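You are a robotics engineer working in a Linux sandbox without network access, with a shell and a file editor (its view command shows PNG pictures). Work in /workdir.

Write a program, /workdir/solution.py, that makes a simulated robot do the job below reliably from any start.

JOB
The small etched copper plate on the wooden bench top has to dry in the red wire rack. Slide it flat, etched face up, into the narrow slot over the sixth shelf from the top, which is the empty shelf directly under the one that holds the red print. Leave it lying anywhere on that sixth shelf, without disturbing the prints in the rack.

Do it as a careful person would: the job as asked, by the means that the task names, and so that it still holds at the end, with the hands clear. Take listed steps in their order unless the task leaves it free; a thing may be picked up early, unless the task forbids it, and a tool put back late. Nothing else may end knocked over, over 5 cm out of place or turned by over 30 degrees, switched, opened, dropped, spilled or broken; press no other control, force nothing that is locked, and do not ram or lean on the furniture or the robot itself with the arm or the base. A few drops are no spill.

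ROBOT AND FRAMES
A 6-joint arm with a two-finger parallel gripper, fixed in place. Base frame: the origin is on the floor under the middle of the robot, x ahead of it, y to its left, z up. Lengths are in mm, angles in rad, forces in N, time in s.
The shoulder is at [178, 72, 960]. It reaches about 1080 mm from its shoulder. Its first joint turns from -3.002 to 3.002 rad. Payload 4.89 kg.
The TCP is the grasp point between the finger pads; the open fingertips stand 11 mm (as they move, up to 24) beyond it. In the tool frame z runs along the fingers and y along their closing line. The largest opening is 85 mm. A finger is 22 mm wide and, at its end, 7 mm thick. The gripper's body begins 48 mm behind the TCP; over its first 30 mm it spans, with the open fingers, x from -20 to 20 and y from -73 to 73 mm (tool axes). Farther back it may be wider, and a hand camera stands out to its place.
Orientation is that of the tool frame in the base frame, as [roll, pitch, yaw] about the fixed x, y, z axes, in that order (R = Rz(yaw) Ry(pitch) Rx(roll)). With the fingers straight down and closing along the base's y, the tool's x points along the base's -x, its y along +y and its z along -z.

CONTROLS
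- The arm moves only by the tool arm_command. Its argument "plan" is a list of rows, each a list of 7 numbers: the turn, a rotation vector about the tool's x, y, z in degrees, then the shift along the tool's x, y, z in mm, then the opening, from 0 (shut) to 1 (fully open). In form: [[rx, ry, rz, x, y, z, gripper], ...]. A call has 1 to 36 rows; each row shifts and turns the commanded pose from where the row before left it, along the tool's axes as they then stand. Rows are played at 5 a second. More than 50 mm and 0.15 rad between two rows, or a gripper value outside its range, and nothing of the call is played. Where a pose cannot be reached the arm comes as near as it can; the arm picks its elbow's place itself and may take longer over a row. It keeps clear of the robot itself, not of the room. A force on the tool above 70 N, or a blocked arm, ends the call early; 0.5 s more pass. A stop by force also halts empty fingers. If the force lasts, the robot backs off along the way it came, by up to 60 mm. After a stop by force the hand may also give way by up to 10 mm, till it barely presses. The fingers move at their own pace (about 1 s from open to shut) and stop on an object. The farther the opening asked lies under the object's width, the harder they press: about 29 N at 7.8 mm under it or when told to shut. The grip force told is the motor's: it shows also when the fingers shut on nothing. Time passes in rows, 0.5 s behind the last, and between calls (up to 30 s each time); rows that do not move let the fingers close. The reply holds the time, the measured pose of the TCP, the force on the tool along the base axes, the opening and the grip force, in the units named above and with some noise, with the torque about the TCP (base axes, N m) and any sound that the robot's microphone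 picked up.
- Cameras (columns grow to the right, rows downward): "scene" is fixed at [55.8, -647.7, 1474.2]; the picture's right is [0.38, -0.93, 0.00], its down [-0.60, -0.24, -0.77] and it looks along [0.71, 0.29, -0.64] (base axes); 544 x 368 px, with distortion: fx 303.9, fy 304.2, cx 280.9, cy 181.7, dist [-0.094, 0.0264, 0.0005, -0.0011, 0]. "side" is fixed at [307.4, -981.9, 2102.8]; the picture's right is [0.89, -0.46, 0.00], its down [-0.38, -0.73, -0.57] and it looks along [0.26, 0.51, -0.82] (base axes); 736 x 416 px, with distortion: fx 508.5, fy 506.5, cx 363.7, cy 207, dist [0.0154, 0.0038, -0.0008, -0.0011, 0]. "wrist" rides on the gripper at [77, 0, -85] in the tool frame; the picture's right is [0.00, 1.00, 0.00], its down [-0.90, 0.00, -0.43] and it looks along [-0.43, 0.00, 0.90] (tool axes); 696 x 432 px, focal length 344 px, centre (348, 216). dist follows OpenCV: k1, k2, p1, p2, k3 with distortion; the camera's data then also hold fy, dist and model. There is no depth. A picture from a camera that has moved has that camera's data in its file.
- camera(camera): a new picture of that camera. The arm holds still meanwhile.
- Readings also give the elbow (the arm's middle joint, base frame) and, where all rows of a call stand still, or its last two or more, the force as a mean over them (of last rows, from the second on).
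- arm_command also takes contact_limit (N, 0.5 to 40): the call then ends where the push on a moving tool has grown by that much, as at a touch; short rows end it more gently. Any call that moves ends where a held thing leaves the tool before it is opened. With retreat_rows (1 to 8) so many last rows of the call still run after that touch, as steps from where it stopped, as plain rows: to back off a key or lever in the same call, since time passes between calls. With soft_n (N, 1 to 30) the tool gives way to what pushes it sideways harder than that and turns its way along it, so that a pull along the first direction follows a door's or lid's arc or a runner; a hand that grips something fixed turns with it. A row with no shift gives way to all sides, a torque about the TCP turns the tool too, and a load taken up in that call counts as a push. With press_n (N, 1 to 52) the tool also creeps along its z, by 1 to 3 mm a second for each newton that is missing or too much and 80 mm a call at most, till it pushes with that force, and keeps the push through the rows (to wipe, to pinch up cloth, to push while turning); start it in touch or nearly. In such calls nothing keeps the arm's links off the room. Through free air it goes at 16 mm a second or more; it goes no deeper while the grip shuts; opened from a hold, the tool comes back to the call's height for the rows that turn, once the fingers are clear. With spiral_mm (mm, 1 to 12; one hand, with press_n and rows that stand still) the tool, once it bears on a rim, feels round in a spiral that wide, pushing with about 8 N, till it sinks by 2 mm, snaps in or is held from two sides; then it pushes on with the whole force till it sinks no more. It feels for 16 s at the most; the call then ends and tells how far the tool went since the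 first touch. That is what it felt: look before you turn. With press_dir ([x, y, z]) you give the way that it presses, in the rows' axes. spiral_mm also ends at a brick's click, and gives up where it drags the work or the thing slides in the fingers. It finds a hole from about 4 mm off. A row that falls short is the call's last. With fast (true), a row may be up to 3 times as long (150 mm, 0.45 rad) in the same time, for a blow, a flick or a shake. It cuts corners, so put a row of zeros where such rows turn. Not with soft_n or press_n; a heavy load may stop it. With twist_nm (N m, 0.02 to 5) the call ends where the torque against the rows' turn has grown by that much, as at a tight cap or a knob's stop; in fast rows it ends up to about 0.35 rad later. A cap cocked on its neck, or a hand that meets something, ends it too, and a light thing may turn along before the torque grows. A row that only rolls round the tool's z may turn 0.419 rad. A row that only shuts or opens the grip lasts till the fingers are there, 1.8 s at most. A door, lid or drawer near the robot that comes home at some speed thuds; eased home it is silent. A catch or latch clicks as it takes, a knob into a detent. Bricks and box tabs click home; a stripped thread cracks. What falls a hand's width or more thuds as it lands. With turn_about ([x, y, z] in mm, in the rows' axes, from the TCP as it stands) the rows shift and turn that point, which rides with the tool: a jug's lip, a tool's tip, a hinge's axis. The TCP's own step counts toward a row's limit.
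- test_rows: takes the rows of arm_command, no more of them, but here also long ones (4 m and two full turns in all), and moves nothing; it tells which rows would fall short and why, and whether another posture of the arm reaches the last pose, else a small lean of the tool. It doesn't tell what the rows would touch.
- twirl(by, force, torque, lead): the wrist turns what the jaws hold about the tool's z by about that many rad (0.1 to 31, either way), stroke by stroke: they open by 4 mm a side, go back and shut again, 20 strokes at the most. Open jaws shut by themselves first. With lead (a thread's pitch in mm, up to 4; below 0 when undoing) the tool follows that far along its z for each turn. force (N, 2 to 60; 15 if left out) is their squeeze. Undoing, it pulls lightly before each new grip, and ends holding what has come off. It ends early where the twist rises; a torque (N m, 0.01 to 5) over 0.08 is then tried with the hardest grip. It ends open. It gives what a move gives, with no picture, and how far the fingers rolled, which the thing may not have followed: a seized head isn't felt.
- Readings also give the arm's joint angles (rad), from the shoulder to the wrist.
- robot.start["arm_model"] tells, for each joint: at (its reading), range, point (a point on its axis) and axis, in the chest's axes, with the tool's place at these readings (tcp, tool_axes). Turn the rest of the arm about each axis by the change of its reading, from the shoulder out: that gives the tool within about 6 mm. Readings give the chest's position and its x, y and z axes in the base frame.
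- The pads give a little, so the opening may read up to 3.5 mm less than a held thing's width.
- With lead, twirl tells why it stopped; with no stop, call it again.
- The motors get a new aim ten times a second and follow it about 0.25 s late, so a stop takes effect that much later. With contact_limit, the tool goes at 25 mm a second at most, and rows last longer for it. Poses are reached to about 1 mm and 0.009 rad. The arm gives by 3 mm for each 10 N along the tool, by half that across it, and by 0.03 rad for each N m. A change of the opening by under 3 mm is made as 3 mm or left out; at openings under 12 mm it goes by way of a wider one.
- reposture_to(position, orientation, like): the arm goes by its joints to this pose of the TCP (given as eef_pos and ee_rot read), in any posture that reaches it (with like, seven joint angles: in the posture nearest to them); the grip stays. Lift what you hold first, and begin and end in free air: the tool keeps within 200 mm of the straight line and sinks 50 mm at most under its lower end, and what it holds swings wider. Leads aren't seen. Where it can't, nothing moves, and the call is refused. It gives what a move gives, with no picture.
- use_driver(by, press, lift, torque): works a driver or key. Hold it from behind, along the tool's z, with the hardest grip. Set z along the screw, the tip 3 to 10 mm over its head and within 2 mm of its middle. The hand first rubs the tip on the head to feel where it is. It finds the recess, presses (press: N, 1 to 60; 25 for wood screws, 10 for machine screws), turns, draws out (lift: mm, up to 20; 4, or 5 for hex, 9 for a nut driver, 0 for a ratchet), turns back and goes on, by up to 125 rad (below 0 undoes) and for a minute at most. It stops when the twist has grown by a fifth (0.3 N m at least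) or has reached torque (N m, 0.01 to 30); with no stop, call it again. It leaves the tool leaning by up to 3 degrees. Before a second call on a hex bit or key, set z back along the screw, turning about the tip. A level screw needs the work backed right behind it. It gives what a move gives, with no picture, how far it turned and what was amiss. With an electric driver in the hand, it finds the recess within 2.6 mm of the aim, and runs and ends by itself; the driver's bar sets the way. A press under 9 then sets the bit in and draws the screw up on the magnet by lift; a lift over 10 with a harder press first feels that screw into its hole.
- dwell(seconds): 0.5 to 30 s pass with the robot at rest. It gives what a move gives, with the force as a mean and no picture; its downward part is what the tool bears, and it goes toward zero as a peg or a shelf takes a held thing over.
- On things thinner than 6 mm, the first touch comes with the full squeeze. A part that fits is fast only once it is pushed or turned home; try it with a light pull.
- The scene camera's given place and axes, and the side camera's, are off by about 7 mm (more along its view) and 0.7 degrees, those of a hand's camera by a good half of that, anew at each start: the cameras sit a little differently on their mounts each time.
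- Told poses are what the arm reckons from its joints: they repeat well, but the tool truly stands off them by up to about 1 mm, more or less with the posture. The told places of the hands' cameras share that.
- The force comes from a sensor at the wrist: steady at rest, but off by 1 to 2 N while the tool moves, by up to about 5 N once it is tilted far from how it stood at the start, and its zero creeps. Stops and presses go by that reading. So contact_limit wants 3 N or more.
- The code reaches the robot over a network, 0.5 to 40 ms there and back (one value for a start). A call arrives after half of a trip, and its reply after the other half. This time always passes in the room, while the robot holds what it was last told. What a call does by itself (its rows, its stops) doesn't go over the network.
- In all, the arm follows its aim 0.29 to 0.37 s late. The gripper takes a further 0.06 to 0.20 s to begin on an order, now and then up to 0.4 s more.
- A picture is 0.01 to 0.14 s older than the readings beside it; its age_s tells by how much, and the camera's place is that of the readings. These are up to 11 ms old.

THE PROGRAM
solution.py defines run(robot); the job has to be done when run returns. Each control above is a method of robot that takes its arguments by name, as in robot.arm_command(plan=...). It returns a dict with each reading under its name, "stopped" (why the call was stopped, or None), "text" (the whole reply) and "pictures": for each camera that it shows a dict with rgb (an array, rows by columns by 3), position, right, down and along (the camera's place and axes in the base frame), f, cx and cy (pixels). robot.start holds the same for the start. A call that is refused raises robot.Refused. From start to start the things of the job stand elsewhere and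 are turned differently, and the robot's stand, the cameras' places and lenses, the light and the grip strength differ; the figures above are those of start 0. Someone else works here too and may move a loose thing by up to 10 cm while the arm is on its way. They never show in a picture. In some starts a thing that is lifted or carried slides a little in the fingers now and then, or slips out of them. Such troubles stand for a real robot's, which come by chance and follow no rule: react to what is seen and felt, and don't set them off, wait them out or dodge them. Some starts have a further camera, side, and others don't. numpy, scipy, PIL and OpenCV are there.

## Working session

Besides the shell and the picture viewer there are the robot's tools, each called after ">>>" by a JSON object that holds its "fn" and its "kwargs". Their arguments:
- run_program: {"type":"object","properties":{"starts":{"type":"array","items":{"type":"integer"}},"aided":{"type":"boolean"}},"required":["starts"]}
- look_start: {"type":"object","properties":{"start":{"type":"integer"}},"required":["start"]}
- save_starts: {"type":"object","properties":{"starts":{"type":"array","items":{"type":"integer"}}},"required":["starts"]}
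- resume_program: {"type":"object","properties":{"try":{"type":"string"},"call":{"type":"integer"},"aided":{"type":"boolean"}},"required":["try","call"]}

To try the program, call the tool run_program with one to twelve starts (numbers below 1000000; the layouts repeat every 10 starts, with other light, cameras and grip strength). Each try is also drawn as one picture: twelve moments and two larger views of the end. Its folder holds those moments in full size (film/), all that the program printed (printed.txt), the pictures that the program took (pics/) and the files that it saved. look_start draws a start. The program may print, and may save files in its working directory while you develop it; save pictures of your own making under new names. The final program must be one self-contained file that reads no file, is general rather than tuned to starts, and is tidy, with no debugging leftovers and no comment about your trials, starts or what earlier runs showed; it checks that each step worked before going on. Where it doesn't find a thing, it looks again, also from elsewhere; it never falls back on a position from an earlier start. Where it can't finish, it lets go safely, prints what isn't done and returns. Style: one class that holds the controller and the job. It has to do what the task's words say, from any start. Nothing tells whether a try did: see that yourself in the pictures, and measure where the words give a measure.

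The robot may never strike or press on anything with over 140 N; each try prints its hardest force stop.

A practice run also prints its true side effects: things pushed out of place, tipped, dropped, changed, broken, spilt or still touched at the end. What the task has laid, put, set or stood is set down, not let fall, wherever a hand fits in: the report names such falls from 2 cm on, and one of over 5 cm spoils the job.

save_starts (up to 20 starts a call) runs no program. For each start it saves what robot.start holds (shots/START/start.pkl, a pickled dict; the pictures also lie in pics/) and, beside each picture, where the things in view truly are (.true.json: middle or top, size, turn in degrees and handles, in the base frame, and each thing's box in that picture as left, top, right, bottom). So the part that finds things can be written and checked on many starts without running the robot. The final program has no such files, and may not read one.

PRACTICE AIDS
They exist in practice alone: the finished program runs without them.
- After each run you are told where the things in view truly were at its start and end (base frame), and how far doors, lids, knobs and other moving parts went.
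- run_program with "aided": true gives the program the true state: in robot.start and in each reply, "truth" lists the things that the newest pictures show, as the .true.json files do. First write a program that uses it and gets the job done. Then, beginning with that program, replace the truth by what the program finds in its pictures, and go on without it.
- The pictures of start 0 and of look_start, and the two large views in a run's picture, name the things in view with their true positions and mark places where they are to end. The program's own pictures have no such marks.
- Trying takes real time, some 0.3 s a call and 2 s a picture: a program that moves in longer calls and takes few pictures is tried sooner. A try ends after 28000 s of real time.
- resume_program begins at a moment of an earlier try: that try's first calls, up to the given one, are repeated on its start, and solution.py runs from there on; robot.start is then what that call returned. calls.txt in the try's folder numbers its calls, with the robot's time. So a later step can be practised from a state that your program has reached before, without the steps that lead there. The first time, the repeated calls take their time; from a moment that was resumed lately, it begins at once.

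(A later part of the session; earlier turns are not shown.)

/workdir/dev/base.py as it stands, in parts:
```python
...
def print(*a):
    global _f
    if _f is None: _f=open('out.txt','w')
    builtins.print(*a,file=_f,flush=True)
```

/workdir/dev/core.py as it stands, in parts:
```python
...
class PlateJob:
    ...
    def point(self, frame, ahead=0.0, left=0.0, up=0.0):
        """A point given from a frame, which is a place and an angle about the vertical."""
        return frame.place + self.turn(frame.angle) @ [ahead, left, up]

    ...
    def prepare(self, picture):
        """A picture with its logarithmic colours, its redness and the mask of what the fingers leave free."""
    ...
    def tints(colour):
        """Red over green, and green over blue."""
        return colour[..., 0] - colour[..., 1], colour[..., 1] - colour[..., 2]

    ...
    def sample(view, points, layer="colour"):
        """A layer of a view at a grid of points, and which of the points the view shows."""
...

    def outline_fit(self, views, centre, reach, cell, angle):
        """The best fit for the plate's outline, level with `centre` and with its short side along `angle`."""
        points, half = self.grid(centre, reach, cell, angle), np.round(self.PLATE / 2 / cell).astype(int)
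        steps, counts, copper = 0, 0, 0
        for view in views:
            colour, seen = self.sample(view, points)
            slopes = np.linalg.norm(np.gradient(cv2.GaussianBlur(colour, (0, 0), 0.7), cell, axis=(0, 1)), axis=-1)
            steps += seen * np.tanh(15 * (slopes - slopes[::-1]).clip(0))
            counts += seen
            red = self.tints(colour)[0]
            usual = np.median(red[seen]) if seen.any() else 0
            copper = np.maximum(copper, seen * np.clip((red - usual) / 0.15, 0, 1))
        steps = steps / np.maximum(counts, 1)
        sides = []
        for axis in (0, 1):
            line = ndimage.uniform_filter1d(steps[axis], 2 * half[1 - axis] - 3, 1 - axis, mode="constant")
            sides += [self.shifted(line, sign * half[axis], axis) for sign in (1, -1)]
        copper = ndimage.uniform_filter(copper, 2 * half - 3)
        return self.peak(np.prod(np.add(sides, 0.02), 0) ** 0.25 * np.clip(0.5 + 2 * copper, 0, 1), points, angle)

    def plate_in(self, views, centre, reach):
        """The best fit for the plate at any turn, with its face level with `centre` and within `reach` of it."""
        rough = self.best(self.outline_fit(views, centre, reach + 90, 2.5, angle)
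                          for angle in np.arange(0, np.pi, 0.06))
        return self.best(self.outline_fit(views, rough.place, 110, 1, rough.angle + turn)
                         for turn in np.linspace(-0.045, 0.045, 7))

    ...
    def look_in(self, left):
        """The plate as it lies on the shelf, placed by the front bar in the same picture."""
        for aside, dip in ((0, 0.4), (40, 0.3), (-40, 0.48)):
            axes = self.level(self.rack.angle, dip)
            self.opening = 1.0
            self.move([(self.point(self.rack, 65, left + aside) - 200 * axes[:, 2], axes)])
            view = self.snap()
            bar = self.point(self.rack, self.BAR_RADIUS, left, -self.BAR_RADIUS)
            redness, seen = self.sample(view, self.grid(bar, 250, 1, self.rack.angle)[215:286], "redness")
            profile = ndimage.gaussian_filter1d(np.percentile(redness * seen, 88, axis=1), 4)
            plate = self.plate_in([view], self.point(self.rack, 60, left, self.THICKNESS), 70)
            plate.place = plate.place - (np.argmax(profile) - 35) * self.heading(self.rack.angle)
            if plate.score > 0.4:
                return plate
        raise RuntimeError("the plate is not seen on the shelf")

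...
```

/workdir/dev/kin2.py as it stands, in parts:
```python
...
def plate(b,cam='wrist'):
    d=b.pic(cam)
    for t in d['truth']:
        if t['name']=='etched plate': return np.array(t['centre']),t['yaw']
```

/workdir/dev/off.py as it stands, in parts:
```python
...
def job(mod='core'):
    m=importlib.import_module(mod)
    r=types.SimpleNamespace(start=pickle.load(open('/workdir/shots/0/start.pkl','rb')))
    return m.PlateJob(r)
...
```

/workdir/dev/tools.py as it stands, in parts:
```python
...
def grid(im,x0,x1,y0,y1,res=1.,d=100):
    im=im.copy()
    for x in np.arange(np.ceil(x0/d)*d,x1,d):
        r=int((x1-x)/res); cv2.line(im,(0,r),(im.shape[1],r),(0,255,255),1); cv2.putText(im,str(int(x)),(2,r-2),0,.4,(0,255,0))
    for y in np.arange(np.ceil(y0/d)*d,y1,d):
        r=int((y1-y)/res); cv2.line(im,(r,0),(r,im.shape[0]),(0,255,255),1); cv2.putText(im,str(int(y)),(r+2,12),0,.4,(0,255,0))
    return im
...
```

```bash
cd /workdir; sed -n '/>> carry_in/,$p' runs/014_start50/out.txt | sed 's/stopped in row/STOP/; s/: the force on the tool changed.*//' | cut -c1-190
```

```text
>> carry_in
82 arm_ 8  t 102.1 p [504.7, -370.7, 1012.8] F [-2.5, 0.6, -5.5] w 2.8 39.2 q [-0.7, 0.2, 0.0, 2.11, 0.74, -2.14, 1.57]   
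83 arm_ 5  t 103.8 p [481.2, -288.5, 1012.4] F [-2.8, 0.1, -6.1] w 2.8 39.7 q [-0.74, -0.02, 0.0, 2.36, 0.76, -1.83, 1.57]   
84 arm_ 12  t 106.9 p [488.1, -7.6, 1012.2] F [-2.9, -0.2, -6.7] w 2.8 40.2 q [-0.06, -0.17, 0.0, 2.49, 0.75, -2.06, 1.57]   
85 arm_ 12  t 110.0 p [607.4, 61.1, 1012.8] F [-2.8, -0.7, -5.9] w 2.8 39.8 q [-0.24, -0.0, 0.0, 2.34, 0.77, -1.34, 1.57]   
<< carry_in True
>> set_down
86 arm_ 21 ['contact_limit'] t 114.5 p [608.2, 61.4, 980.2] F [-2.7, -0.5, -4.3] w 2.8 39.3 q [-0.24, 0.09, 0.0, 2.38, 0.91, -1.34, 1.57] STOP 20
87 arm_ 1  t 115.4 p [608.1, 61.5, 983.9] F [-3.0, -0.9, -6.4] w 2.8 39.5 q [-0.24, 0.07, 0.0, 2.37, 0.86, -1.34, 1.57]   
88 arm_ 6 ['contact_limit'] t 116.9 p [607.6, 61.0, 980.7] F [-2.8, -0.5, -3.5] w 2.8 39.4 q [-0.24, 0.08, 0.0, 2.38, 0.88, -1.33, 1.57] STOP 5
89 arm_ 1  t 117.8 p [607.3, 61.1, 982.0] F [-2.7, -0.3, -6.3] w 2.8 39.3 q [-0.24, 0.07, 0.0, 2.38, 0.87, -1.33, 1.57]   
90 arm_ 19 ['contact_limit'] t 122.5 p [642.0, 61.7, 981.7] F [-3.2, -0.7, -5.7] w 2.8 39.4 q [-0.22, 0.15, 0.0, 2.28, 0.86, -1.36, 1.57] STOP 19
91 arm_ 1  t 123.4 p [638.2, 61.2, 982.5] F [-2.5, -0.7, -6.2] w 2.8 39.5 q [-0.22, 0.14, 0.0, 2.29, 0.86, -1.36, 1.57]   
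92 arm_ 3 ['contact_limit'] t 124.9 p [641.9, 61.6, 981.2] F [-3.0, -0.9, -5.9] w 2.8 39.1 q [-0.22, 0.15, 0.0, 2.29, 0.87, -1.36, 1.57] STOP 3
93 arm_ 1  t 125.8 p [641.2, 61.4, 981.0] F [-2.7, -0.4, -5.3] w 2.8 39.6 q [-0.22, 0.15, 0.0, 2.29, 0.87, -1.36, 1.57]   
>> let_go
94 arm_ 2  t 127.3 p [641.1, 61.4, 981.1] F [-3.0, -0.4, -3.0] w 20.8 0.1 q [-0.22, 0.15, 0.0, 2.28, 0.86, -1.36, 1.57]   
95 arm_ 7  t 129.4 p [545.3, 62.6, 981.1] F [-2.6, -0.4, -2.8] w 20.8 0.0 q [-0.3, -0.09, 0.0, 2.54, 0.87, -1.27, 1.57]   
   felt rack [665.7  20.9 979.2]
>> look_in 41.0
96 arm_ 3  t 130.6 p [546.1, 62.3, 1057.7] F [-2.0, -0.6, -2.6] w 85.2 0.1 q [-0.28, -0.22, 0.0, 2.14, -0.07, -1.32, 1.46]   
97 pic 15
      truth [689.0, 65.0, 980.0] 137.0 0
<< plate_in {'score': 0.692, 'place': [685.921, 60.822, 982.2], 'angle': 2.37}
<< look_in {'score': 0.692, 'place': [687.921, 60.81, 982.2], 'angle': 2.37}
>> push_edge 40.0 -58.0
98 arm_ 4  t 132.3 p [529.7, 62.1, 977.9] F [-2.4, -0.8, -2.4] w 0.0 21.5 q [-0.33, -0.12, 0.0, 2.58, 0.89, -1.24, 1.57]   
99 arm_ 2  t 133.4 p [529.6, 62.0, 977.6] F [-2.4, -0.6, -2.2] w 0.0 32.3 q [-0.33, -0.12, 0.0, 2.58, 0.89, -1.25, 1.57]   
100 arm_ 1  t 134.3 p [548.4, 61.6, 978.1] F [-2.8, -0.5, -2.4] w 0.0 32.2 q [-0.3, -0.07, 0.0, 2.53, 0.9, -1.27, 1.57]   
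101 arm_ 19 ['contact_limit'] t 138.8 p [640.7, 60.7, 977.8] F [-4.0, -0.9, -2.9] w 0.0 32.1 q [-0.22, 0.16, 0.0, 2.29, 0.88, -1.36, 1.57]   
102 arm_ 5  t 140.5 p [550.1, 61.9, 978.7] F [-2.3, -0.5, -2.7] w 0.0 32.1 q [-0.3, -0.06, 0.0, 2.53, 0.89, -1.28, 1.57]   
>> look_in 40.0
103 arm_ 3  t 141.8 p [546.5, 61.6, 1057.4] F [-2.3, -0.7, -2.6] w 84.9 0.1 q [-0.28, -0.22, 0.0, 2.14, -0.07, -1.32, 1.46]   
104 pic 16
      truth [729.0, 66.0, 980.0] 152.0 0
<< plate_in {'score': 0.555, 'place': [723.525, 166.603, 982.2], 'angle': 1.575}
<< look_in {'score': 0.555, 'place': [725.525, 166.591, 982.2], 'angle': 1.575}
>> stroke 146.0 14.0 44.0
105 arm_ 5  t 143.8 p [563.6, 167.4, 1007.5] F [-1.9, -0.7, -2.5] w 0.0 35.0 q [0.12, -0.03, 0.0, 2.22, 0.41, -1.69, 1.6]   
106 arm_ 2  t 144.8 p [563.7, 167.2, 1007.8] F [-2.6, -1.0, -2.4] w 0.0 34.9 q [0.12, -0.03, 0.0, 2.22, 0.41, -1.69, 1.6]   
107 arm_ 7  t 146.9 p [658.6, 166.7, 1003.7] F [-2.6, -0.8, -2.7] w 0.0 35.3 q [0.09, 0.18, 0.0, 2.0, 0.4, -1.67, 1.6]   
108 arm_ 9 ['contact_limit'] t 149.0 p [659.4, 167.0, 994.4] F [-2.3, -0.6, -2.1] w 0.0 35.9 q [0.1, 0.2, 0.0, 2.01, 0.43, -1.68, 1.59] STOP 8
109 arm_ 1  t 149.9 p [659.2, 166.9, 998.3] F [-2.5, -1.3, -2.4] w 0.0 35.6 q [0.09, 0.19, 0.0, 2.01, 0.41, -1.66, 1.59]   
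110 arm_ 7 ['contact_limit'] t 151.5 p [659.2, 166.9, 994.4] F [-2.5, -1.1, -1.9] w 0.0 35.6 q [0.09, 0.2, 0.0, 2.02, 0.44, -1.66, 1.59] STOP 6
111 arm_ 3 ['press_n'] t 152.8 p [659.0, 166.8, 994.1] F [-4.5, -1.1, 14.5] w 0.0 35.5 q [0.09, 0.2, 0.0, 2.03, 0.46, -1.66, 1.6]   
112 arm_ 10 ['press_n'] t 155.5 p [686.0, 166.8, 994.4] F [-10.1, -1.4, 10.4] w 0.0 35.6 q [0.09, 0.25, 0.0, 1.95, 0.43, -1.66, 1.59]   
113 arm_ 1  t 156.4 p [686.9, 167.2, 1002.5] F [-2.6, -0.9, -2.8] w 0.0 35.5 q [0.09, 0.24, 0.0, 1.93, 0.38, -1.66, 1.59]   
114 arm_ 9  t 158.9 p [564.7, 168.0, 1007.2] F [-2.2, -0.9, -2.9] w 0.0 35.7 q [0.13, -0.02, 0.0, 2.22, 0.42, -1.71, 1.6]   
>> look_in 146.0
115 arm_ 2  t 160.1 p [546.7, 167.8, 1057.5] F [-1.9, -1.3, -2.7] w 71.9 0.1 q [0.13, -0.1, 0.0, 2.04, -0.04, -1.7, 1.62]   
116 arm_ 2  t 161.2 p [546.7, 167.8, 1057.5] F [-2.1, -1.1, -2.7] w 85.2 0.0 q [0.13, -0.1, 0.0, 2.04, -0.04, -1.7, 1.62]   
117 pic 17
      truth [729.0, 66.0, 980.0] 152.0 0
<< plate_in {'score': 0.636, 'place': [723.994, 164.112, 982.2], 'angle': 1.56}
<< look_in {'score': 0.636, 'place': [726.994, 164.094, 982.2], 'angle': 1.56}
>> stroke 143.5 14.0 44.0
118 arm_ 3  t 162.7 p [564.7, 164.5, 1007.9] F [-2.4, -0.6, -2.6] w 0.0 13.5 q [0.12, -0.03, 0.0, 2.22, 0.4, -1.69, 1.6]   
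119 arm_ 2  t 163.8 p [564.7, 164.6, 1008.1] F [-2.5, -0.7, -2.5] w 0.0 32.2 q [0.12, -0.03, 0.0, 2.22, 0.4, -1.69, 1.6]   
120 arm_ 7  t 165.8 p [658.7, 164.8, 1003.3] F [-2.7, -0.6, -2.7] w 0.0 32.3 q [0.09, 0.18, 0.0, 2.0, 0.4, -1.67, 1.59]   
121 arm_ 9 ['contact_limit'] t 167.9 p [659.1, 165.0, 994.3] F [-1.9, -0.6, -1.5] w 0.0 32.2 q [0.09, 0.19, 0.0, 2.02, 0.44, -1.66, 1.59] STOP 8
122 arm_ 1  t 168.8 p [659.2, 165.0, 998.3] F [-2.3, -1.0, -2.7] w 0.0 32.4 q [0.08, 0.19, 0.0, 2.01, 0.42, -1.66, 1.6]   
123 arm_ 7 ['contact_limit'] t 170.4 p [658.5, 164.7, 994.5] F [-1.8, -0.4, -1.3] w 0.0 32.5 q [0.09, 0.19, 0.0, 2.02, 0.44, -1.66, 1.59] STOP 5
124 arm_ 3 ['press_n'] t 171.7 p [658.3, 164.6, 994.2] F [-4.3, -0.8, 14.2] w 0.0 32.4 q [0.09, 0.2, 0.0, 2.03, 0.46, -1.66, 1.59]   
125 arm_ 10 ['press_n'] t 174.3 p [685.5, 165.2, 994.1] F [-12.0, -0.5, 12.3] w 0.0 31.8 q [0.08, 0.25, 0.0, 1.95, 0.43, -1.65, 1.59]   
126 arm_ 1  t 175.2 p [685.7, 165.1, 1000.8] F [-2.5, -0.4, -2.6] w 0.0 32.6 q [0.09, 0.24, 0.0, 1.93, 0.38, -1.67, 1.59]   
127 arm_ 9  t 177.7 p [565.4, 164.7, 1008.1] F [-2.2, -0.7, -2.4] w 0.0 32.2 q [0.11, -0.03, 0.0, 2.22, 0.41, -1.68, 1.6]   
>> look_in 143.5
128 arm_ 2  t 178.8 p [547.1, 165.7, 1057.6] F [-2.2, -0.7, -2.6] w 58.3 0.1 q [0.13, -0.1, 0.0, 2.04, -0.04, -1.7, 1.62]   
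129 arm_ 2  t 179.9 p [546.6, 165.7, 1057.4] F [-2.1, -0.7, -2.5] w 84.9 0.0 q [0.13, -0.1, 0.0, 2.04, -0.04, -1.7, 1.62]   
130 pic 18
      truth [729.0, 66.0, 980.0] 152.0 0
<< plate_in {'score': 0.597, 'place': [724.636, 138.102, 982.2], 'angle': 1.545}
<< look_in {'score': 0.597, 'place': [726.636, 138.09, 982.2], 'angle': 1.545}
>> stroke 117.5 14.0 44.0
131 arm_ 3  t 181.4 p [565.1, 138.7, 1008.1] F [-2.0, -0.7, -2.8] w 0.0 13.5 q [0.03, -0.06, 0.0, 2.25, 0.41, -1.61, 1.58]   
132 arm_ 2  t 182.5 p [565.2, 138.8, 1008.0] F [-2.4, -0.6, -2.6] w 0.0 35.2 q [0.03, -0.06, 0.0, 2.25, 0.41, -1.61, 1.58]   
133 arm_ 7  t 184.6 p [658.0, 139.3, 1003.5] F [-2.8, -0.7, -2.6] w 0.0 35.1 q [0.02, 0.16, 0.0, 2.03, 0.4, -1.59, 1.57]   
134 arm_ 9 ['contact_limit'] t 186.7 p [658.4, 138.5, 994.4] F [-2.2, -0.9, -1.5] w 0.0 35.5 q [0.01, 0.17, 0.0, 2.05, 0.44, -1.59, 1.57] STOP 8
135 arm_ 1  t 187.5 p [658.3, 138.4, 998.5] F [-2.5, -0.3, -2.7] w 0.0 35.2 q [0.02, 0.16, 0.0, 2.04, 0.43, -1.6, 1.58]   
136 arm_ 7 ['contact_limit'] t 189.1 p [658.3, 138.5, 994.5] F [-2.1, -0.7, -2.0] w 0.0 35.1 q [0.02, 0.17, 0.0, 2.05, 0.44, -1.6, 1.58] STOP 5
137 arm_ 3 ['press_n'] t 190.4 p [658.2, 138.5, 994.3] F [-4.3, -0.8, 14.2] w 0.0 34.8 q [0.02, 0.17, 0.0, 2.05, 0.45, -1.6, 1.58]   
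138 arm_ 10 ['press_n'] t 193.1 p [687.1, 138.7, 994.4] F [-5.7, 0.6, 8.2] w 0.0 35.3 q [0.02, 0.23, 0.0, 1.97, 0.42, -1.6, 1.58]   
139 arm_ 1  t 194.0 p [685.9, 138.6, 1002.4] F [-2.0, -0.8, -3.1] w 0.0 35.8 q [0.01, 0.22, 0.0, 1.96, 0.39, -1.58, 1.57]   
140 arm_ 9  t 196.5 p [564.4, 139.2, 1007.7] F [-2.2, -0.8, -2.4] w 0.0 35.1 q [0.02, -0.06, 0.0, 2.26, 0.41, -1.6, 1.57]   
>> look_in 117.5
141 arm_ 2  t 197.6 p [547.2, 139.1, 1057.8] F [-2.5, -1.1, -2.4] w 63.9 0.2 q [0.02, -0.14, 0.0, 2.07, -0.04, -1.6, 1.58]   
142 arm_ 2  t 198.6 p [547.3, 139.2, 1057.4] F [-2.3, -0.8, -2.6] w 84.9 0.1 q [0.02, -0.14, 0.0, 2.07, -0.05, -1.6, 1.58]   
143 pic 19
      truth [729.0, 66.0, 980.0] 152.0 0
<< plate_in {'score': 0.681, 'place': [724.798, 225.613, 982.2], 'angle': 1.545}
<< look_in {'score': 0.681, 'place': [726.798, 225.602, 982.2], 'angle': 1.545}
>> stroke 205.0 14.0 44.0
144 arm_ 5  t 200.7 p [565.3, 226.8, 1008.8] F [-2.4, -0.9, -2.7] w 0.0 35.4 q [0.32, 0.07, 0.0, 2.12, 0.4, -1.89, 1.65]   
145 arm_ 2  t 201.8 p [565.4, 226.7, 1008.8] F [-2.2, -1.3, -2.4] w 0.0 35.1 q [0.32, 0.07, 0.0, 2.12, 0.4, -1.89, 1.64]   
146 arm_ 7  t 203.9 p [659.2, 225.7, 1003.8] F [-2.6, -0.8, -2.7] w 0.0 35.6 q [0.24, 0.24, 0.0, 1.92, 0.38, -1.81, 1.62]   
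147 arm_ 9 ['contact_limit'] t 206.0 p [659.2, 225.5, 994.4] F [-2.0, -0.8, -1.6] w 0.0 35.1 q [0.24, 0.26, 0.0, 1.93, 0.41, -1.81, 1.62] STOP 8
148 arm_ 1  t 206.8 p [659.1, 225.7, 998.5] F [-2.4, -0.5, -2.7] w 0.0 35.1 q [0.24, 0.26, 0.0, 1.93, 0.4, -1.82, 1.62]   
149 arm_ 7 ['contact_limit'] t 208.4 p [658.8, 225.9, 994.4] F [-2.4, -0.4, -1.8] w 0.0 35.8 q [0.24, 0.26, 0.0, 1.94, 0.42, -1.82, 1.62] STOP 5
150 arm_ 3 ['press_n'] t 209.7 p [658.8, 225.7, 994.2] F [-4.2, -1.8, 13.6] w 0.0 35.5 q [0.24, 0.26, 0.0, 1.94, 0.43, -1.81, 1.63]   
151 arm_ 10 ['press_n'] t 212.3 p [686.9, 226.4, 994.6] F [-7.6, 0.1, 10.2] w 0.0 35.4 q [0.22, 0.31, 0.0, 1.86, 0.39, -1.79, 1.62]   
152 arm_ 1  t 213.2 p [686.0, 226.3, 1001.5] F [-2.2, -0.8, -2.8] w 0.0 35.0 q [0.23, 0.3, 0.0, 1.86, 0.37, -1.8, 1.62]   
153 arm_ 9  t 215.7 p [565.4, 226.2, 1008.1] F [-2.2, -1.2, -2.7] w 0.0 35.5 q [0.31, 0.07, 0.0, 2.12, 0.4, -1.89, 1.64]   
>> look_in 205.0
154 arm_ 2  t 216.8 p [547.3, 226.2, 1057.4] F [-1.7, -0.8, -2.3] w 60.1 0.1 q [0.31, -0.01, 0.0, 1.95, -0.06, -1.85, 1.7]   
155 arm_ 2  t 217.9 p [547.5, 226.4, 1057.6] F [-2.0, -0.8, -2.7] w 85.2 0.0 q [0.31, -0.01, 0.0, 1.95, -0.05, -1.85, 1.7]   
156 pic 20
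      truth [729.0, 66.0, 980.0] 152.0 0
<< plate_in {'score': 0.755, 'place': [725.359, 224.617, 982.2], 'angle': 1.56}
<< look_in {'score': 0.755, 'place': [728.359, 224.6, 982.2], 'angle': 1.56}
>> stroke 204.0 14.0 44.0
157 arm_ 3  t 219.4 p [565.2, 225.5, 1007.6] F [-2.6, -0.7, -2.4] w 0.0 0.8 q [0.31, 0.07, 0.0, 2.13, 0.4, -1.89, 1.64]   
158 arm_ 2  t 220.5 p [565.3, 225.6, 1007.7] F [-2.5, -0.6, -2.4] w 0.0 31.7 q [0.31, 0.07, 0.0, 2.13, 0.4, -1.89, 1.64]   
159 arm_ 7  t 222.6 p [658.5, 224.7, 1003.3] F [-3.1, -0.7, -2.4] w 0.0 32.1 q [0.24, 0.24, 0.0, 1.93, 0.38, -1.8, 1.62]   
160 arm_ 9 ['contact_limit'] t 224.6 p [658.4, 224.8, 994.4] F [-1.9, -0.8, -1.4] w 0.0 31.3 q [0.24, 0.26, 0.0, 1.94, 0.41, -1.8, 1.62] STOP 8
161 arm_ 1  t 225.5 p [658.2, 224.8, 998.4] F [-2.4, -0.8, -2.6] w 0.0 31.6 q [0.24, 0.25, 0.0, 1.93, 0.39, -1.82, 1.63]   
162 arm_ 7 ['contact_limit'] t 227.1 p [658.9, 225.2, 994.5] F [-1.9, -1.0, -1.9] w 0.0 32.4 q [0.24, 0.26, 0.0, 1.93, 0.4, -1.82, 1.62] STOP 5
163 arm_ 3 ['press_n'] t 228.4 p [658.7, 225.1, 994.3] F [-3.7, -1.7, 14.5] w 0.0 31.8 q [0.24, 0.26, 0.0, 1.94, 0.42, -1.82, 1.62]   
164 arm_ 10 ['press_n'] t 231.1 p [685.5, 225.7, 994.2] F [-11.9, -1.2, 13.5] w 0.0 32.2 q [0.23, 0.31, 0.0, 1.87, 0.4, -1.8, 1.62]   
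165 arm_ 1  t 231.9 p [687.0, 224.6, 1000.7] F [-2.4, -0.7, -2.7] w 0.0 32.0 q [0.22, 0.3, 0.0, 1.85, 0.35, -1.8, 1.62]   
166 arm_ 9  t 234.4 p [565.0, 225.5, 1008.0] F [-1.9, -1.1, -2.5] w 0.0 31.1 q [0.31, 0.07, 0.0, 2.13, 0.4, -1.88, 1.64]   
>> look_in 204.0
167 arm_ 2  t 235.5 p [546.7, 224.9, 1057.5] F [-1.7, -0.6, -2.6] w 68.5 0.1 q [0.31, -0.01, 0.0, 1.96, -0.04, -1.86, 1.7]   
168 arm_ 2  t 236.6 p [546.8, 225.0, 1057.6] F [-2.5, -0.8, -2.3] w 84.9 0.0 q [0.31, -0.01, 0.0, 1.96, -0.04, -1.86, 1.7]   
169 pic 21
      truth [729.0, 66.0, 980.0] 152.0 0
<< plate_in {'score': 0.773, 'place': [724.353, 223.636, 982.2], 'angle': 1.56}
<< look_in {'score': 0.773, 'place': [727.353, 223.618, 982.2], 'angle': 1.56}
>> stroke 203.1 14.0 44.0
170 arm_ 3  t 238.8 p [565.3, 224.9, 1007.9] F [-2.2, -0.6, -2.6] w 0.0 35.3 q [0.31, 0.06, 0.0, 2.13, 0.4, -1.88, 1.64]   
171 arm_ 2  t 239.9 p [565.3, 224.9, 1008.0] F [-2.4, -0.6, -2.4] w 0.0 35.5 q [0.31, 0.06, 0.0, 2.13, 0.4, -1.88, 1.64]   
172 arm_ 7  t 241.9 p [659.1, 223.9, 1003.2] F [-2.5, -0.7, -2.4] w 0.0 35.3 q [0.24, 0.24, 0.0, 1.92, 0.38, -1.81, 1.62]   
173 arm_ 9 ['contact_limit'] t 244.0 p [659.1, 223.9, 994.2] F [-1.9, -0.7, -1.1] w 0.0 35.3 q [0.24, 0.26, 0.0, 1.94, 0.41, -1.81, 1.62] STOP 8
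174 arm_ 1  t 244.9 p [659.0, 223.9, 998.2] F [-2.7, -0.4, -2.7] w 0.0 35.6 q [0.24, 0.25, 0.0, 1.93, 0.4, -1.81, 1.62]   
175 arm_ 7 ['contact_limit'] t 246.5 p [659.1, 223.9, 994.4] F [-2.1, -0.6, -1.6] w 0.0 35.5 q [0.24, 0.26, 0.0, 1.94, 0.41, -1.81, 1.62] STOP 5
176 arm_ 3 ['press_n'] t 247.8 p [658.9, 223.8, 994.2] F [-5.2, -1.6, 13.7] w 0.0 35.0 q [0.24, 0.26, 0.0, 1.95, 0.44, -1.81, 1.62]   
177 arm_ 10 ['press_n'] t 250.5 p [686.0, 224.2, 994.4] F [-10.5, -0.7, 10.2] w 0.0 35.8 q [0.22, 0.31, 0.0, 1.87, 0.4, -1.79, 1.61]   
178 arm_ 1  t 251.3 p [686.3, 223.6, 1001.6] F [-2.6, -0.5, -2.5] w 0.0 35.0 q [0.22, 0.3, 0.0, 1.85, 0.35, -1.8, 1.62]   
179 arm_ 9  t 253.8 p [565.1, 224.6, 1008.0] F [-2.2, -0.5, -2.4] w 0.0 35.3 q [0.3, 0.06, 0.0, 2.13, 0.4, -1.87, 1.63]   
>> look_in 203.1
180 arm_ 2  t 255.6 p [547.7, 224.8, 1057.1] F [-2.0, -1.0, -2.4] w 85.2 0.1 q [0.31, -0.01, 0.0, 1.95, -0.05, -1.86, 1.7]   
181 pic 22
      truth [729.0, 66.0, 980.0] 152.0 0
<< plate_in {'score': 0.739, 'place': [724.364, 224.148, 982.2], 'angle': 1.56}
<< look_in {'score': 0.739, 'place': [727.363, 224.13, 982.2], 'angle': 1.56}
>> stroke 203.6 14.0 44.0
182 arm_ 3  t 257.8 p [565.0, 224.4, 1007.5] F [-2.5, -0.9, -2.4] w 0.0 35.6 q [0.3, 0.06, 0.0, 2.13, 0.4, -1.87, 1.64]   
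183 arm_ 2  t 258.9 p [565.0, 224.5, 1007.6] F [-2.5, -0.7, -2.6] w 0.0 35.4 q [0.3, 0.06, 0.0, 2.13, 0.4, -1.87, 1.64]   
184 arm_ 7  t 261.0 p [659.4, 224.3, 1004.3] F [-2.7, -0.6, -2.1] w 0.0 35.4 q [0.24, 0.24, 0.0, 1.92, 0.39, -1.82, 1.62]   
185 arm_ 10 ['contact_limit'] t 263.2 p [658.4, 223.7, 994.3] F [-2.0, -0.5, -1.5] w 0.0 35.0 q [0.24, 0.26, 0.0, 1.94, 0.41, -1.82, 1.62] STOP 9
186 arm_ 1  t 264.1 p [658.4, 224.0, 998.1] F [-2.4, -1.0, -2.4] w 0.0 35.4 q [0.24, 0.25, 0.0, 1.93, 0.39, -1.8, 1.62]   
187 arm_ 7 ['contact_limit'] t 265.6 p [658.1, 224.5, 994.4] F [-2.1, -0.9, -1.4] w 0.0 35.5 q [0.24, 0.26, 0.0, 1.94, 0.4, -1.8, 1.62] STOP 5
188 arm_ 3 ['press_n'] t 266.9 p [657.9, 224.5, 994.1] F [-4.8, -1.7, 13.9] w 0.0 35.1 q [0.24, 0.26, 0.0, 1.95, 0.43, -1.8, 1.62]   
189 arm_ 10 ['press_n'] t 269.6 p [684.9, 224.8, 994.3] F [-11.3, -0.3, 12.1] w 0.0 35.8 q [0.22, 0.3, 0.0, 1.87, 0.4, -1.79, 1.62]   
190 arm_ 1  t 270.5 p [686.6, 224.4, 1000.7] F [-2.4, -1.1, -2.6] w 0.0 35.2 q [0.22, 0.3, 0.0, 1.85, 0.35, -1.8, 1.62]   
191 arm_ 9  t 273.0 p [564.3, 225.4, 1007.5] F [-2.4, -0.8, -2.9] w 0.0 35.6 q [0.31, 0.07, 0.0, 2.12, 0.4, -1.89, 1.64]   
>> look_in 203.6
192 arm_ 2  t 274.1 p [547.0, 224.6, 1057.8] F [-1.7, -0.4, -2.7] w 68.8 0.1 q [0.31, -0.01, 0.0, 1.96, -0.04, -1.86, 1.7]   
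193 arm_ 2  t 275.2 p [547.1, 224.5, 1057.6] F [-1.6, -0.5, -2.6] w 85.2 0.0 q [0.31, -0.01, 0.0, 1.96, -0.04, -1.86, 1.7]   
194 pic 23
      truth [729.0, 66.0, 980.0] 152.0 0
<< plate_in {'score': 0.78, 'place': [725.361, 224.149, 982.2], 'angle': 1.56}
<< look_in {'score': 0.78, 'place': [727.361, 224.137, 982.2], 'angle': 1.56}
>> stroke 203.6 14.0 44.0
195 arm_ 3  t 277.4 p [565.4, 225.2, 1007.6] F [-2.5, -0.7, -2.2] w 0.0 35.3 q [0.31, 0.07, 0.0, 2.13, 0.4, -1.88, 1.64]   
196 arm_ 2  t 278.5 p [565.4, 225.2, 1007.6] F [-2.5, -0.7, -2.4] w 0.0 35.0 q [0.31, 0.07, 0.0, 2.13, 0.4, -1.88, 1.64]   
197 arm_ 7  t 280.6 p [659.0, 224.8, 1004.5] F [-2.6, -0.7, -2.3] w 0.0 35.5 q [0.24, 0.24, 0.0, 1.92, 0.38, -1.81, 1.62]   
198 arm_ 10 ['contact_limit'] t 282.8 p [659.0, 224.9, 994.6] F [-2.2, -0.5, -1.4] w 0.0 35.7 q [0.24, 0.26, 0.0, 1.94, 0.41, -1.81, 1.62] STOP 8
199 arm_ 1  t 283.6 p [658.9, 224.8, 998.4] F [-2.5, -0.9, -2.2] w 0.0 34.6 q [0.24, 0.25, 0.0, 1.93, 0.39, -1.81, 1.63]   
200 arm_ 7 ['contact_limit'] t 285.2 p [658.8, 224.8, 994.3] F [-2.2, -0.5, -1.5] w 0.0 35.5 q [0.24, 0.26, 0.0, 1.94, 0.41, -1.81, 1.63] STOP 5
201 arm_ 3 ['press_n'] t 286.5 p [658.6, 224.7, 994.0] F [-7.2, -2.8, 14.0] w 0.0 35.3 q [0.24, 0.26, 0.0, 1.94, 0.43, -1.81, 1.63]   
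202 arm_ 10 ['press_n'] t 289.2 p [686.3, 225.4, 994.0] F [-12.0, -0.9, 12.5] w 0.0 34.8 q [0.22, 0.31, 0.0, 1.87, 0.4, -1.79, 1.62]   
203 arm_ 1  t 290.0 p [687.5, 225.0, 1000.4] F [-3.0, -1.0, -2.7] w 0.0 36.0 q [0.22, 0.3, 0.0, 1.85, 0.36, -1.79, 1.62]   
204 arm_ 9  t 292.5 p [564.1, 225.0, 1008.1] F [-2.2, -0.7, -2.9] w 0.0 35.9 q [0.31, 0.06, 0.0, 2.12, 0.39, -1.89, 1.64]   
```

View /workdir/runs/014_start50/film.png

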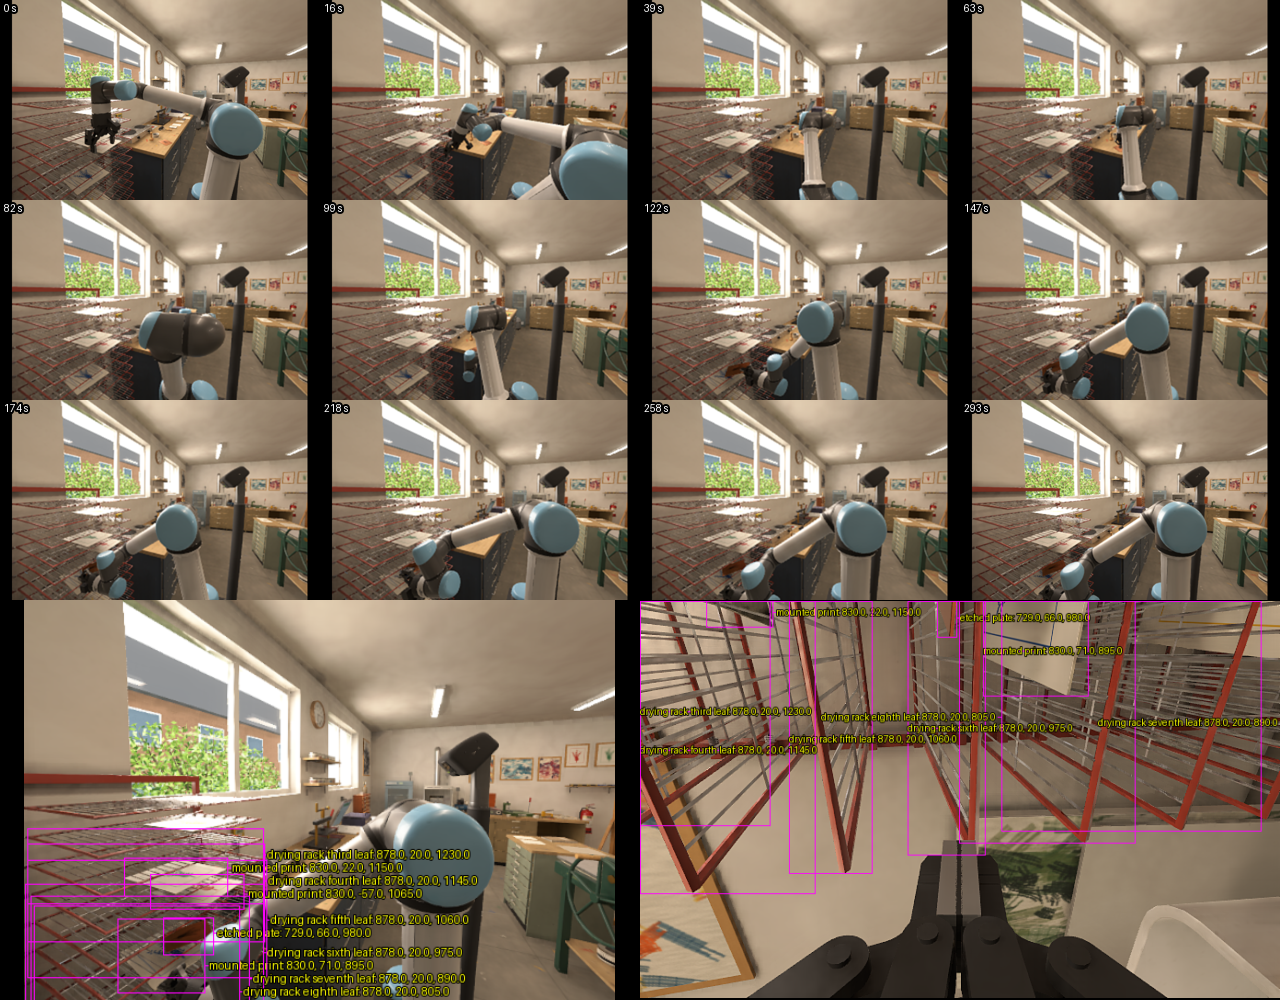

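```bash
cd /workdir/dev; cat off.py tools.py; cat > t_in.py <<'EOF'
from off import *
from tools import *
from types import SimpleNamespace as NS
import pickle
j=job(); L=pickle.load(open('../runs/014_start50/log.pkl','rb'))
j.rack=NS(place=np.array([665.7,20.9,979.2]),angle=-0.011,width=534)
ims=[]
for k in (15,16):
    v=j.prepare(L[k]); ims.append(cv2.resize(np.ascontiguousarray(np.rot90(L[k]['rgb'],-1)),None,fx=1,fy=1))
    pts=j.grid(j.point(j.rack,60,40,3),174,0.5,j.rack.angle)[::-1,::-1]
    c,seen=j.sample(v,pts,'rgb'); ims.append((c*seen[...,None])[:696,:696].astype(np.uint8))
im=np.vstack([np.hstack(ims[:2]),np.hstack(ims[2:])])
cv2.imwrite('pics/in1.png',im[...,::-1])
EOF
python3 t_in.py
```

```text
from tools import *
import types,importlib,sys
def job(mod='core'):
    m=importlib.import_module(mod)
    r=types.SimpleNamespace(start=pickle.load(open('/workdir/shots/0/start.pkl','rb')))
    return m.PlateJob(r)
STAND={0:(0,430,-400),1:(0,430,-350),2:(-45,480,-350),3:(45,380,-400),4:(0,430,-350),5:(0,430,-400),6:(-45,430,-300),7:(0,430,-350),8:(-45,480,-350),9:(0,430,-350)}
def room(s):
    a,x,y=STAND[s%10];a=np.radians(a);T=np.array([[np.cos(a),-np.sin(a),0],[np.sin(a),np.cos(a),0],[0,0,1]])
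    return a,T,np.array([x,y,880.])
import numpy as np, cv2, pickle, json
from PIL import Image
def project(c,P):
    P=np.asarray(P,float)-c['position']
    x=P@np.array(c['right']);y=P@np.array(c['down']);z=P@np.array(c['along'])
    z=np.where(z<1,np.nan,z); x=x/z;y=y/z
    if 'dist' in c:
        k1,k2,p1,p2,k3=c['dist'];r=x*x+y*y;s=1+k1*r+k2*r*r+k3*r**3
        x,y=x*s+2*p1*x*y+p2*(r+2*x*x),y*s+p1*(r+2*y*y)+2*p2*x*y
    return np.stack([c['cx']+c['f']*x,c['cy']+c.get('fy',c['f'])*y],-1)
def rect(c,x0,x1,y0,y1,z,res=1.,T=None):
    X,Y=np.meshgrid(np.arange(x1,x0,-res),np.arange(y1,y0,-res),indexing='ij')
    P=np.stack([X,Y,np.full_like(X,z)],-1)
    if T is not None: P=P@T.T
    uv=np.nan_to_num(project(c,P),nan=-9).astype(np.float32)
    return cv2.remap(c['rgb'],uv[...,0]-.5,uv[...,1]-.5,cv2.INTER_LINEAR)
def grid(im,x0,x1,y0,y1,res=1.,d=100):
    im=im.copy()
    for x in np.arange(np.ceil(x0/d)*d,x1,d):
        r=int((x1-x)/res); cv2.line(im,(0,r),(im.shape[1],r),(0,255,255),1); cv2.putText(im,str(int(x)),(2,r-2),0,.4,(0,255,0))
    for y in np.arange(np.ceil(y0/d)*d,y1,d):
        r=int((y1-y)/res); cv2.line(im,(r,0),(r,im.shape[0]),(0,255,255),1); cv2.putText(im,str(int(y)),(r+2,12),0,.4,(0,255,0))
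    return im
def save(ims,out,cols=2):
    ims=[np.dstack([i]*3) if i.ndim==2 else i for i in ims]
    h=max(i.shape[0] for i in ims);w=max(i.shape[1] for i in ims)
    M=np.zeros((h*((len(ims)+cols-1)//cols),w*cols,3),np.uint8)
    for k,i in enumerate(ims): M[k//cols*h:k//cols*h+i.shape[0],k%cols*w:k%cols*w+i.shape[1]]=i
    Image.fromarray(M).save(out)
```

View /workdir/dev/pics/in1.png

```text
The path /workdir/dev/pics/in1.png does not exist. Please provide a valid path.
```

```bash
cd /workdir/dev; ls; ls ../pics | head -5; mkdir -p pics; python3 t_in.py; ls pics
```

```text
base.py
core.py
core_v1.py
d1.py
d2.py
e1.py
e2.py
e3.py
e4.py
e5.py
e6.py
e7.py
hook.py
kin.py
kin2.py
off.py
probe.py
t_bench.py
t_ik.py
t_ik2.py
t_in.py
t_obs.py
t_rack.py
t_rack2.py
t_view.py
t_wood.py
tools.py
a1.png
a2.png
a3.png
m.png
m2.png
in1.png
```

View /workdir/dev/pics/in1.png

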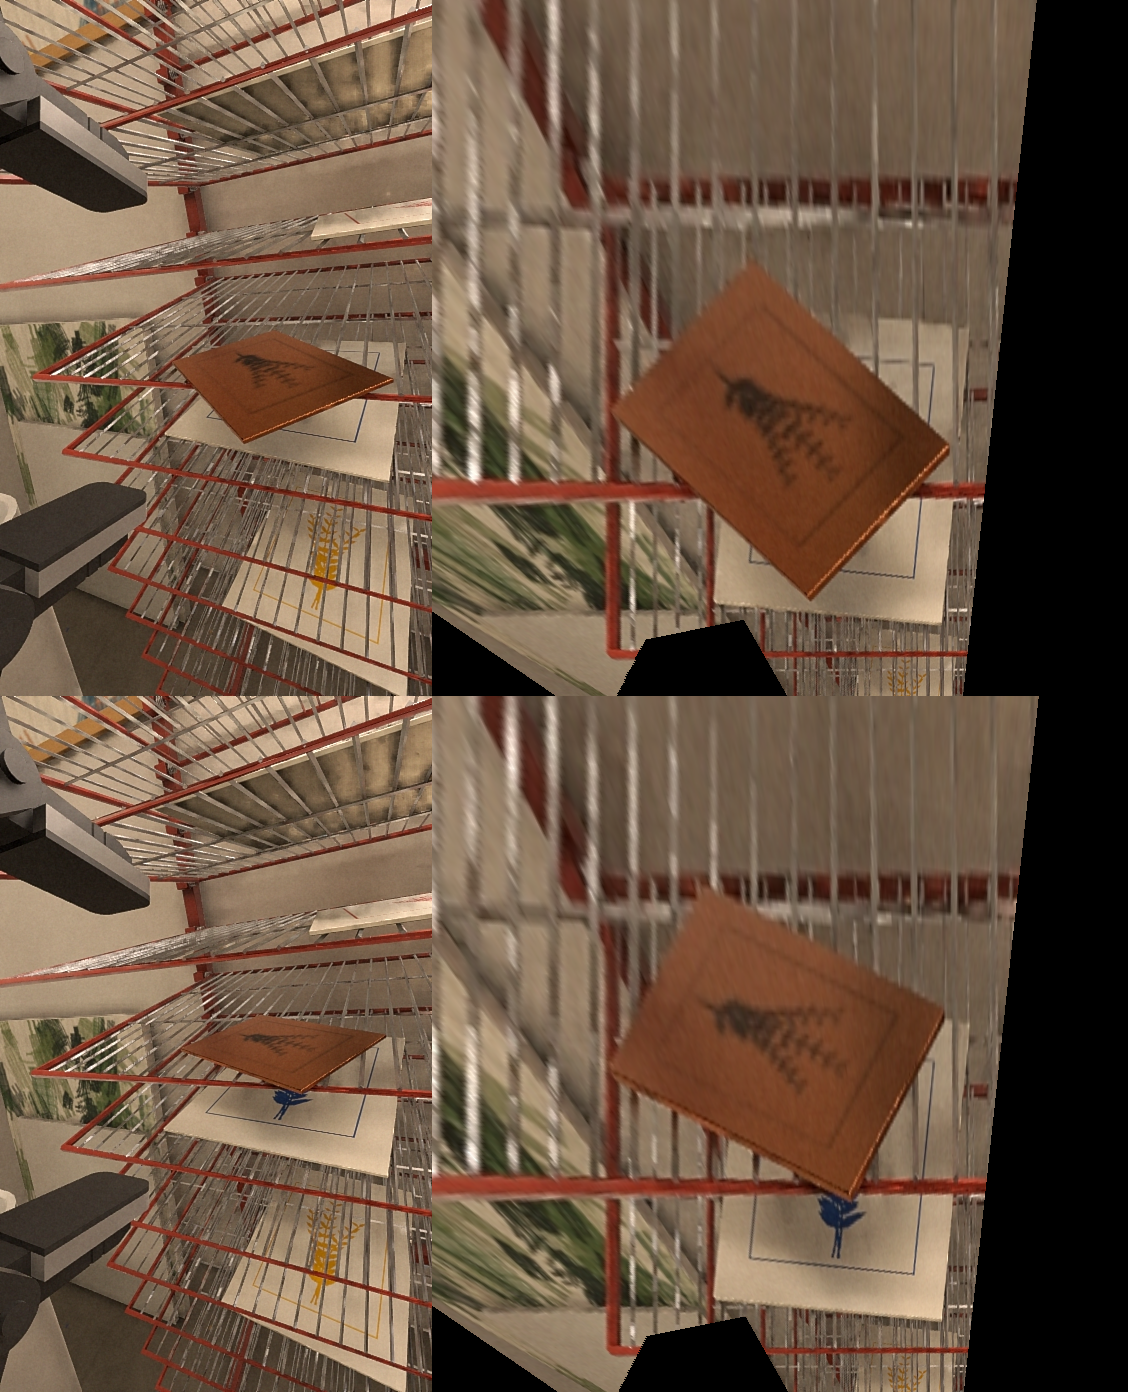

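```bash
cd /workdir/dev; cat t_bench.py | head -40; cat > t_cu.py <<'EOF'
from off import *
from types import SimpleNamespace as NS
import glob
np.set_printoptions(precision=2,suppress=True,linewidth=170)
j=job()
P={0:(517,-641,64),1:(609,-605,96),2:(172,-854,-46),3:(789,-148,-173),4:(524,-688,-173),5:(566,-555,-118),6:(49,-747,-103),7:(708,-597,179),8:(10,-847,-133),9:(622,-414,-168)}
def stat(v,x,y,z,a):
    pts=j.grid(np.array([x,y,z]),150,2,np.radians(a)); c,seen=j.sample(v,pts); r,yl=j.tints(c)
    ins=np.zeros(r.shape,bool); ins[75-20:75+21,75-20:75+21]=1
    if (seen&ins).sum()<500: return None
    u=np.median(r[seen]); uy=np.median(yl[seen])
    return np.array([np.clip((r-u)/.15,0,1)[ins&seen].mean(),np.median(r[ins&seen])-u,np.median(yl[ins&seen])-uy,u,uy])
for s in range(40,50):
    D=pickle.load(open(f'../runs/011_start{s}/log.pkl','rb'))
    vs=[j.prepare(p) for k in ('bench','hover') for p in (D.get(k) or [])] 
    x,y,a=P[s%10]
    print(s,*[stat(v,x,y,883,a)[:2] if stat(v,x,y,883,a) is not None else '-' for v in vs])
L=pickle.load(open('../runs/014_start50/log.pkl','rb'))
print(stat(j.prepare(L[15]),689,65,982,137),stat(j.prepare(L[16]),729,66,982,152),stat(j.prepare(L[14]),520,-416,883,63))
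EOF
python3 t_cu.py
```

```text
from off import *
import time
j=job(); UP=np.array([0,0,1.])
PL={0:(517,-641,64),1:(609,-605,96),2:(172,-854,-46),3:(789,-148,-173),4:(524,-688,-173),5:(566,-555,-118),6:(49,-747,-103),7:(708,-597,179),8:(10,-847,-133),9:(622,-414,-168)}
best=lambda it:max(it,key=lambda f:f[0])
np.set_printoptions(precision=1,suppress=True)
ims=[]
for s in range(40,50):
    L=pickle.load(open(f'/workdir/runs/011_start{s}/log.pkl','rb')); a,T,c=room(s)
    if 'bench' not in L: continue
    t=time.time()
    r=j.measure_rack([j.prepare(d) for d in L['rack']],L['rb'])
    V=[j.prepare(d) for d in L['survey']+L['rough']]
    mid=(r.bar-500*r.left)*[1,1,0]
    f=best(j.corner_fit(V,mid+z*UP,600,6,r.angle) for z in range(750,1001,25))
    print(s,'rough',round(f[0],2),T.T@f[1]-c,end=' | ')
    V=[j.prepare(d) for d in L['bench']]
    mid=(T@c+200*r.inward-200*r.left)*[1,1,0]
    f=best(j.corner_fit(V,mid+z*UP,300,4,r.angle) for z in range(760,1000,10))
    f=best(j.corner_fit(V,mid+(f[1][2]+z)*UP,260,2,r.angle+k) for z in (-8,-4,0,4,8) for k in (-.02,-.01,0,.01,.02))
    print('fine',round(f[0],2),T.T@f[1]-c,round(np.degrees(f[2]-a),1),end=' | ')
    mid=mid+(f[1][2]+3)*UP
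    fs=[j.outline_fit(V,mid,300,2.5,k) for k in np.arange(0,np.pi,.06)]; p=best(fs)
    other=max([q[0] for q in fs if np.linalg.norm(q[1]-p[1])>30]+[0])
    p=best(j.outline_fit(V,p[1]+z*UP,80,1,p[2]+k) for k in np.arange(-.045,.05,.015) for z in range(-12,13,3))
    tr=PL[s%10]
    print('plate',round(p[0],2),round(other,2),p[1]-[*tr[:2],883],round((np.degrees(p[2])-tr[2]+90)%180-90,1),end=' | ')
    H=[j.prepare(L['hover'][0])]
    p=best(j.outline_fit(H,p[1]+z*UP,90,1,p[2]+k) for k in np.arange(-.045,.05,.015) for z in range(-12,13,2))
    print('hover',round(p[0],2),p[1]-[*tr[:2],883],round((np.degrees(p[2])-tr[2]+90)%180-90,1))
    ims.append(cv2.resize(L['hover'][0]['rgb'][::-1,::-1],None,fx=.6,fy=.6))
save(ims,'/workdir/pics/a2.png',3)
40 [1.   0.36] [1.   0.34] [1.   0.42] [1.   0.38] [1.   0.35]
41 [1.   0.27] [0.64 0.17] [1.   0.34] [1.  0.3] [1.   0.31]
42 [0.97 0.16] [0.76 0.13] [1.   0.25] [0.96 0.17] [1.   0.24]
43 [1.   0.32] [1.   0.31] [1.   0.36] [1.   0.35] [0.99 0.32]
44
45 [0.59 0.13] [0.67 0.18] [1.   0.33] [1.   0.29] [0.93 0.29]
46 [1.   0.27] [1.   0.23] [1.   0.35] [1.  0.3] [1.   0.28]
47 [0.87 0.16] [ 0.04 -0.21] [1.   0.23] [0.7  0.14] [1.   0.23]
48 [1.   0.29] [0.73 0.22] [1.   0.37] [1.   0.33] [1.  0.3]
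49 [0.9  0.23] [0.86 0.23] [1.  0.3] [1.   0.27] [1.   0.28]
[1.   0.38 0.27 0.17 0.21] [1.   0.32 0.21 0.18 0.21] [0.66 0.26 0.08 0.16 0.31]
```

```bash
cd /workdir; python3 - <<'EOF'
s=open('dev/core.py').read()
s=s.replace('''    def outline_fit(self, views, centre, reach, cell, angle):
        """The best fit for the plate's outline, level with `centre` and with its short side along `angle`."""''','''    def outline_fit(self, views, centre, reach, cell, angle, glare):
        """The best fit for the plate's outline, level with `centre` and with its short side along `angle`.

        `glare` is the share of the plate that need not look like copper.
        """''')
s=s.replace("** 0.25 * np.clip(0.5 + 2 * copper, 0, 1), points, angle)","** 0.25 * np.minimum(copper + glare, 1) ** 2, points, angle)")
s=s.replace("def plate_in(self, views, centre, reach):","def plate_in(self, views, centre, reach, glare=0.7):")
s=s.replace("reach + 90, 2.5, angle)","reach + 90, 2.5, angle, glare)")
s=s.replace("110, 1, rough.angle + turn)","110, 1, rough.angle + turn, glare)")
s=s.replace("self.THICKNESS), 70)","self.THICKNESS), 70, glare=0.05)")
s=s.replace("            if plate.score > 0.4:\n                return plate\n        raise RuntimeError(\"the plate is not seen on","            if plate.score > 0.3:\n                return plate\n        raise RuntimeError(\"the plate is not seen on")
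open('dev/core.py','w').write(s)
EOF
cd dev; cat > t_in.py <<'EOF'
from off import *
from types import SimpleNamespace as NS
np.set_printoptions(precision=1,suppress=True,linewidth=170)
j=job(); L=pickle.load(open('../runs/014_start50/log.pkl','rb'))
j.rack=NS(place=np.array([665.7,20.9,979.2]),angle=-0.011,width=534)
for k,left in ((15,41),(16,40),(17,146),(19,117),(20,205)):
    v=j.prepare(L[k]); p=j.plate_in([v],j.point(j.rack,60,left,3),70,glare=0.05)
    q=j.plate_in([v],j.point(j.rack,60,left+170,3),30,glare=0.05)
    print(k,round(p.score,2),p.place,np.degrees(p.angle).round(1),round(q.score,2))
EOF
python3 t_in.py
```

```text
15 0.67 [685.5  61.2 982.2] 136.7 0.27
16 0.53 [735.7  76.1 982.2] 152.1 0.41
17 0.19 [724.2 109.8 982.2] 89.4 0.03
19 0.37 [722.9  86.3 982.2] 88.5 0.05
20 0.09 [725.5 225.3 982.2] 89.4 0.06
```

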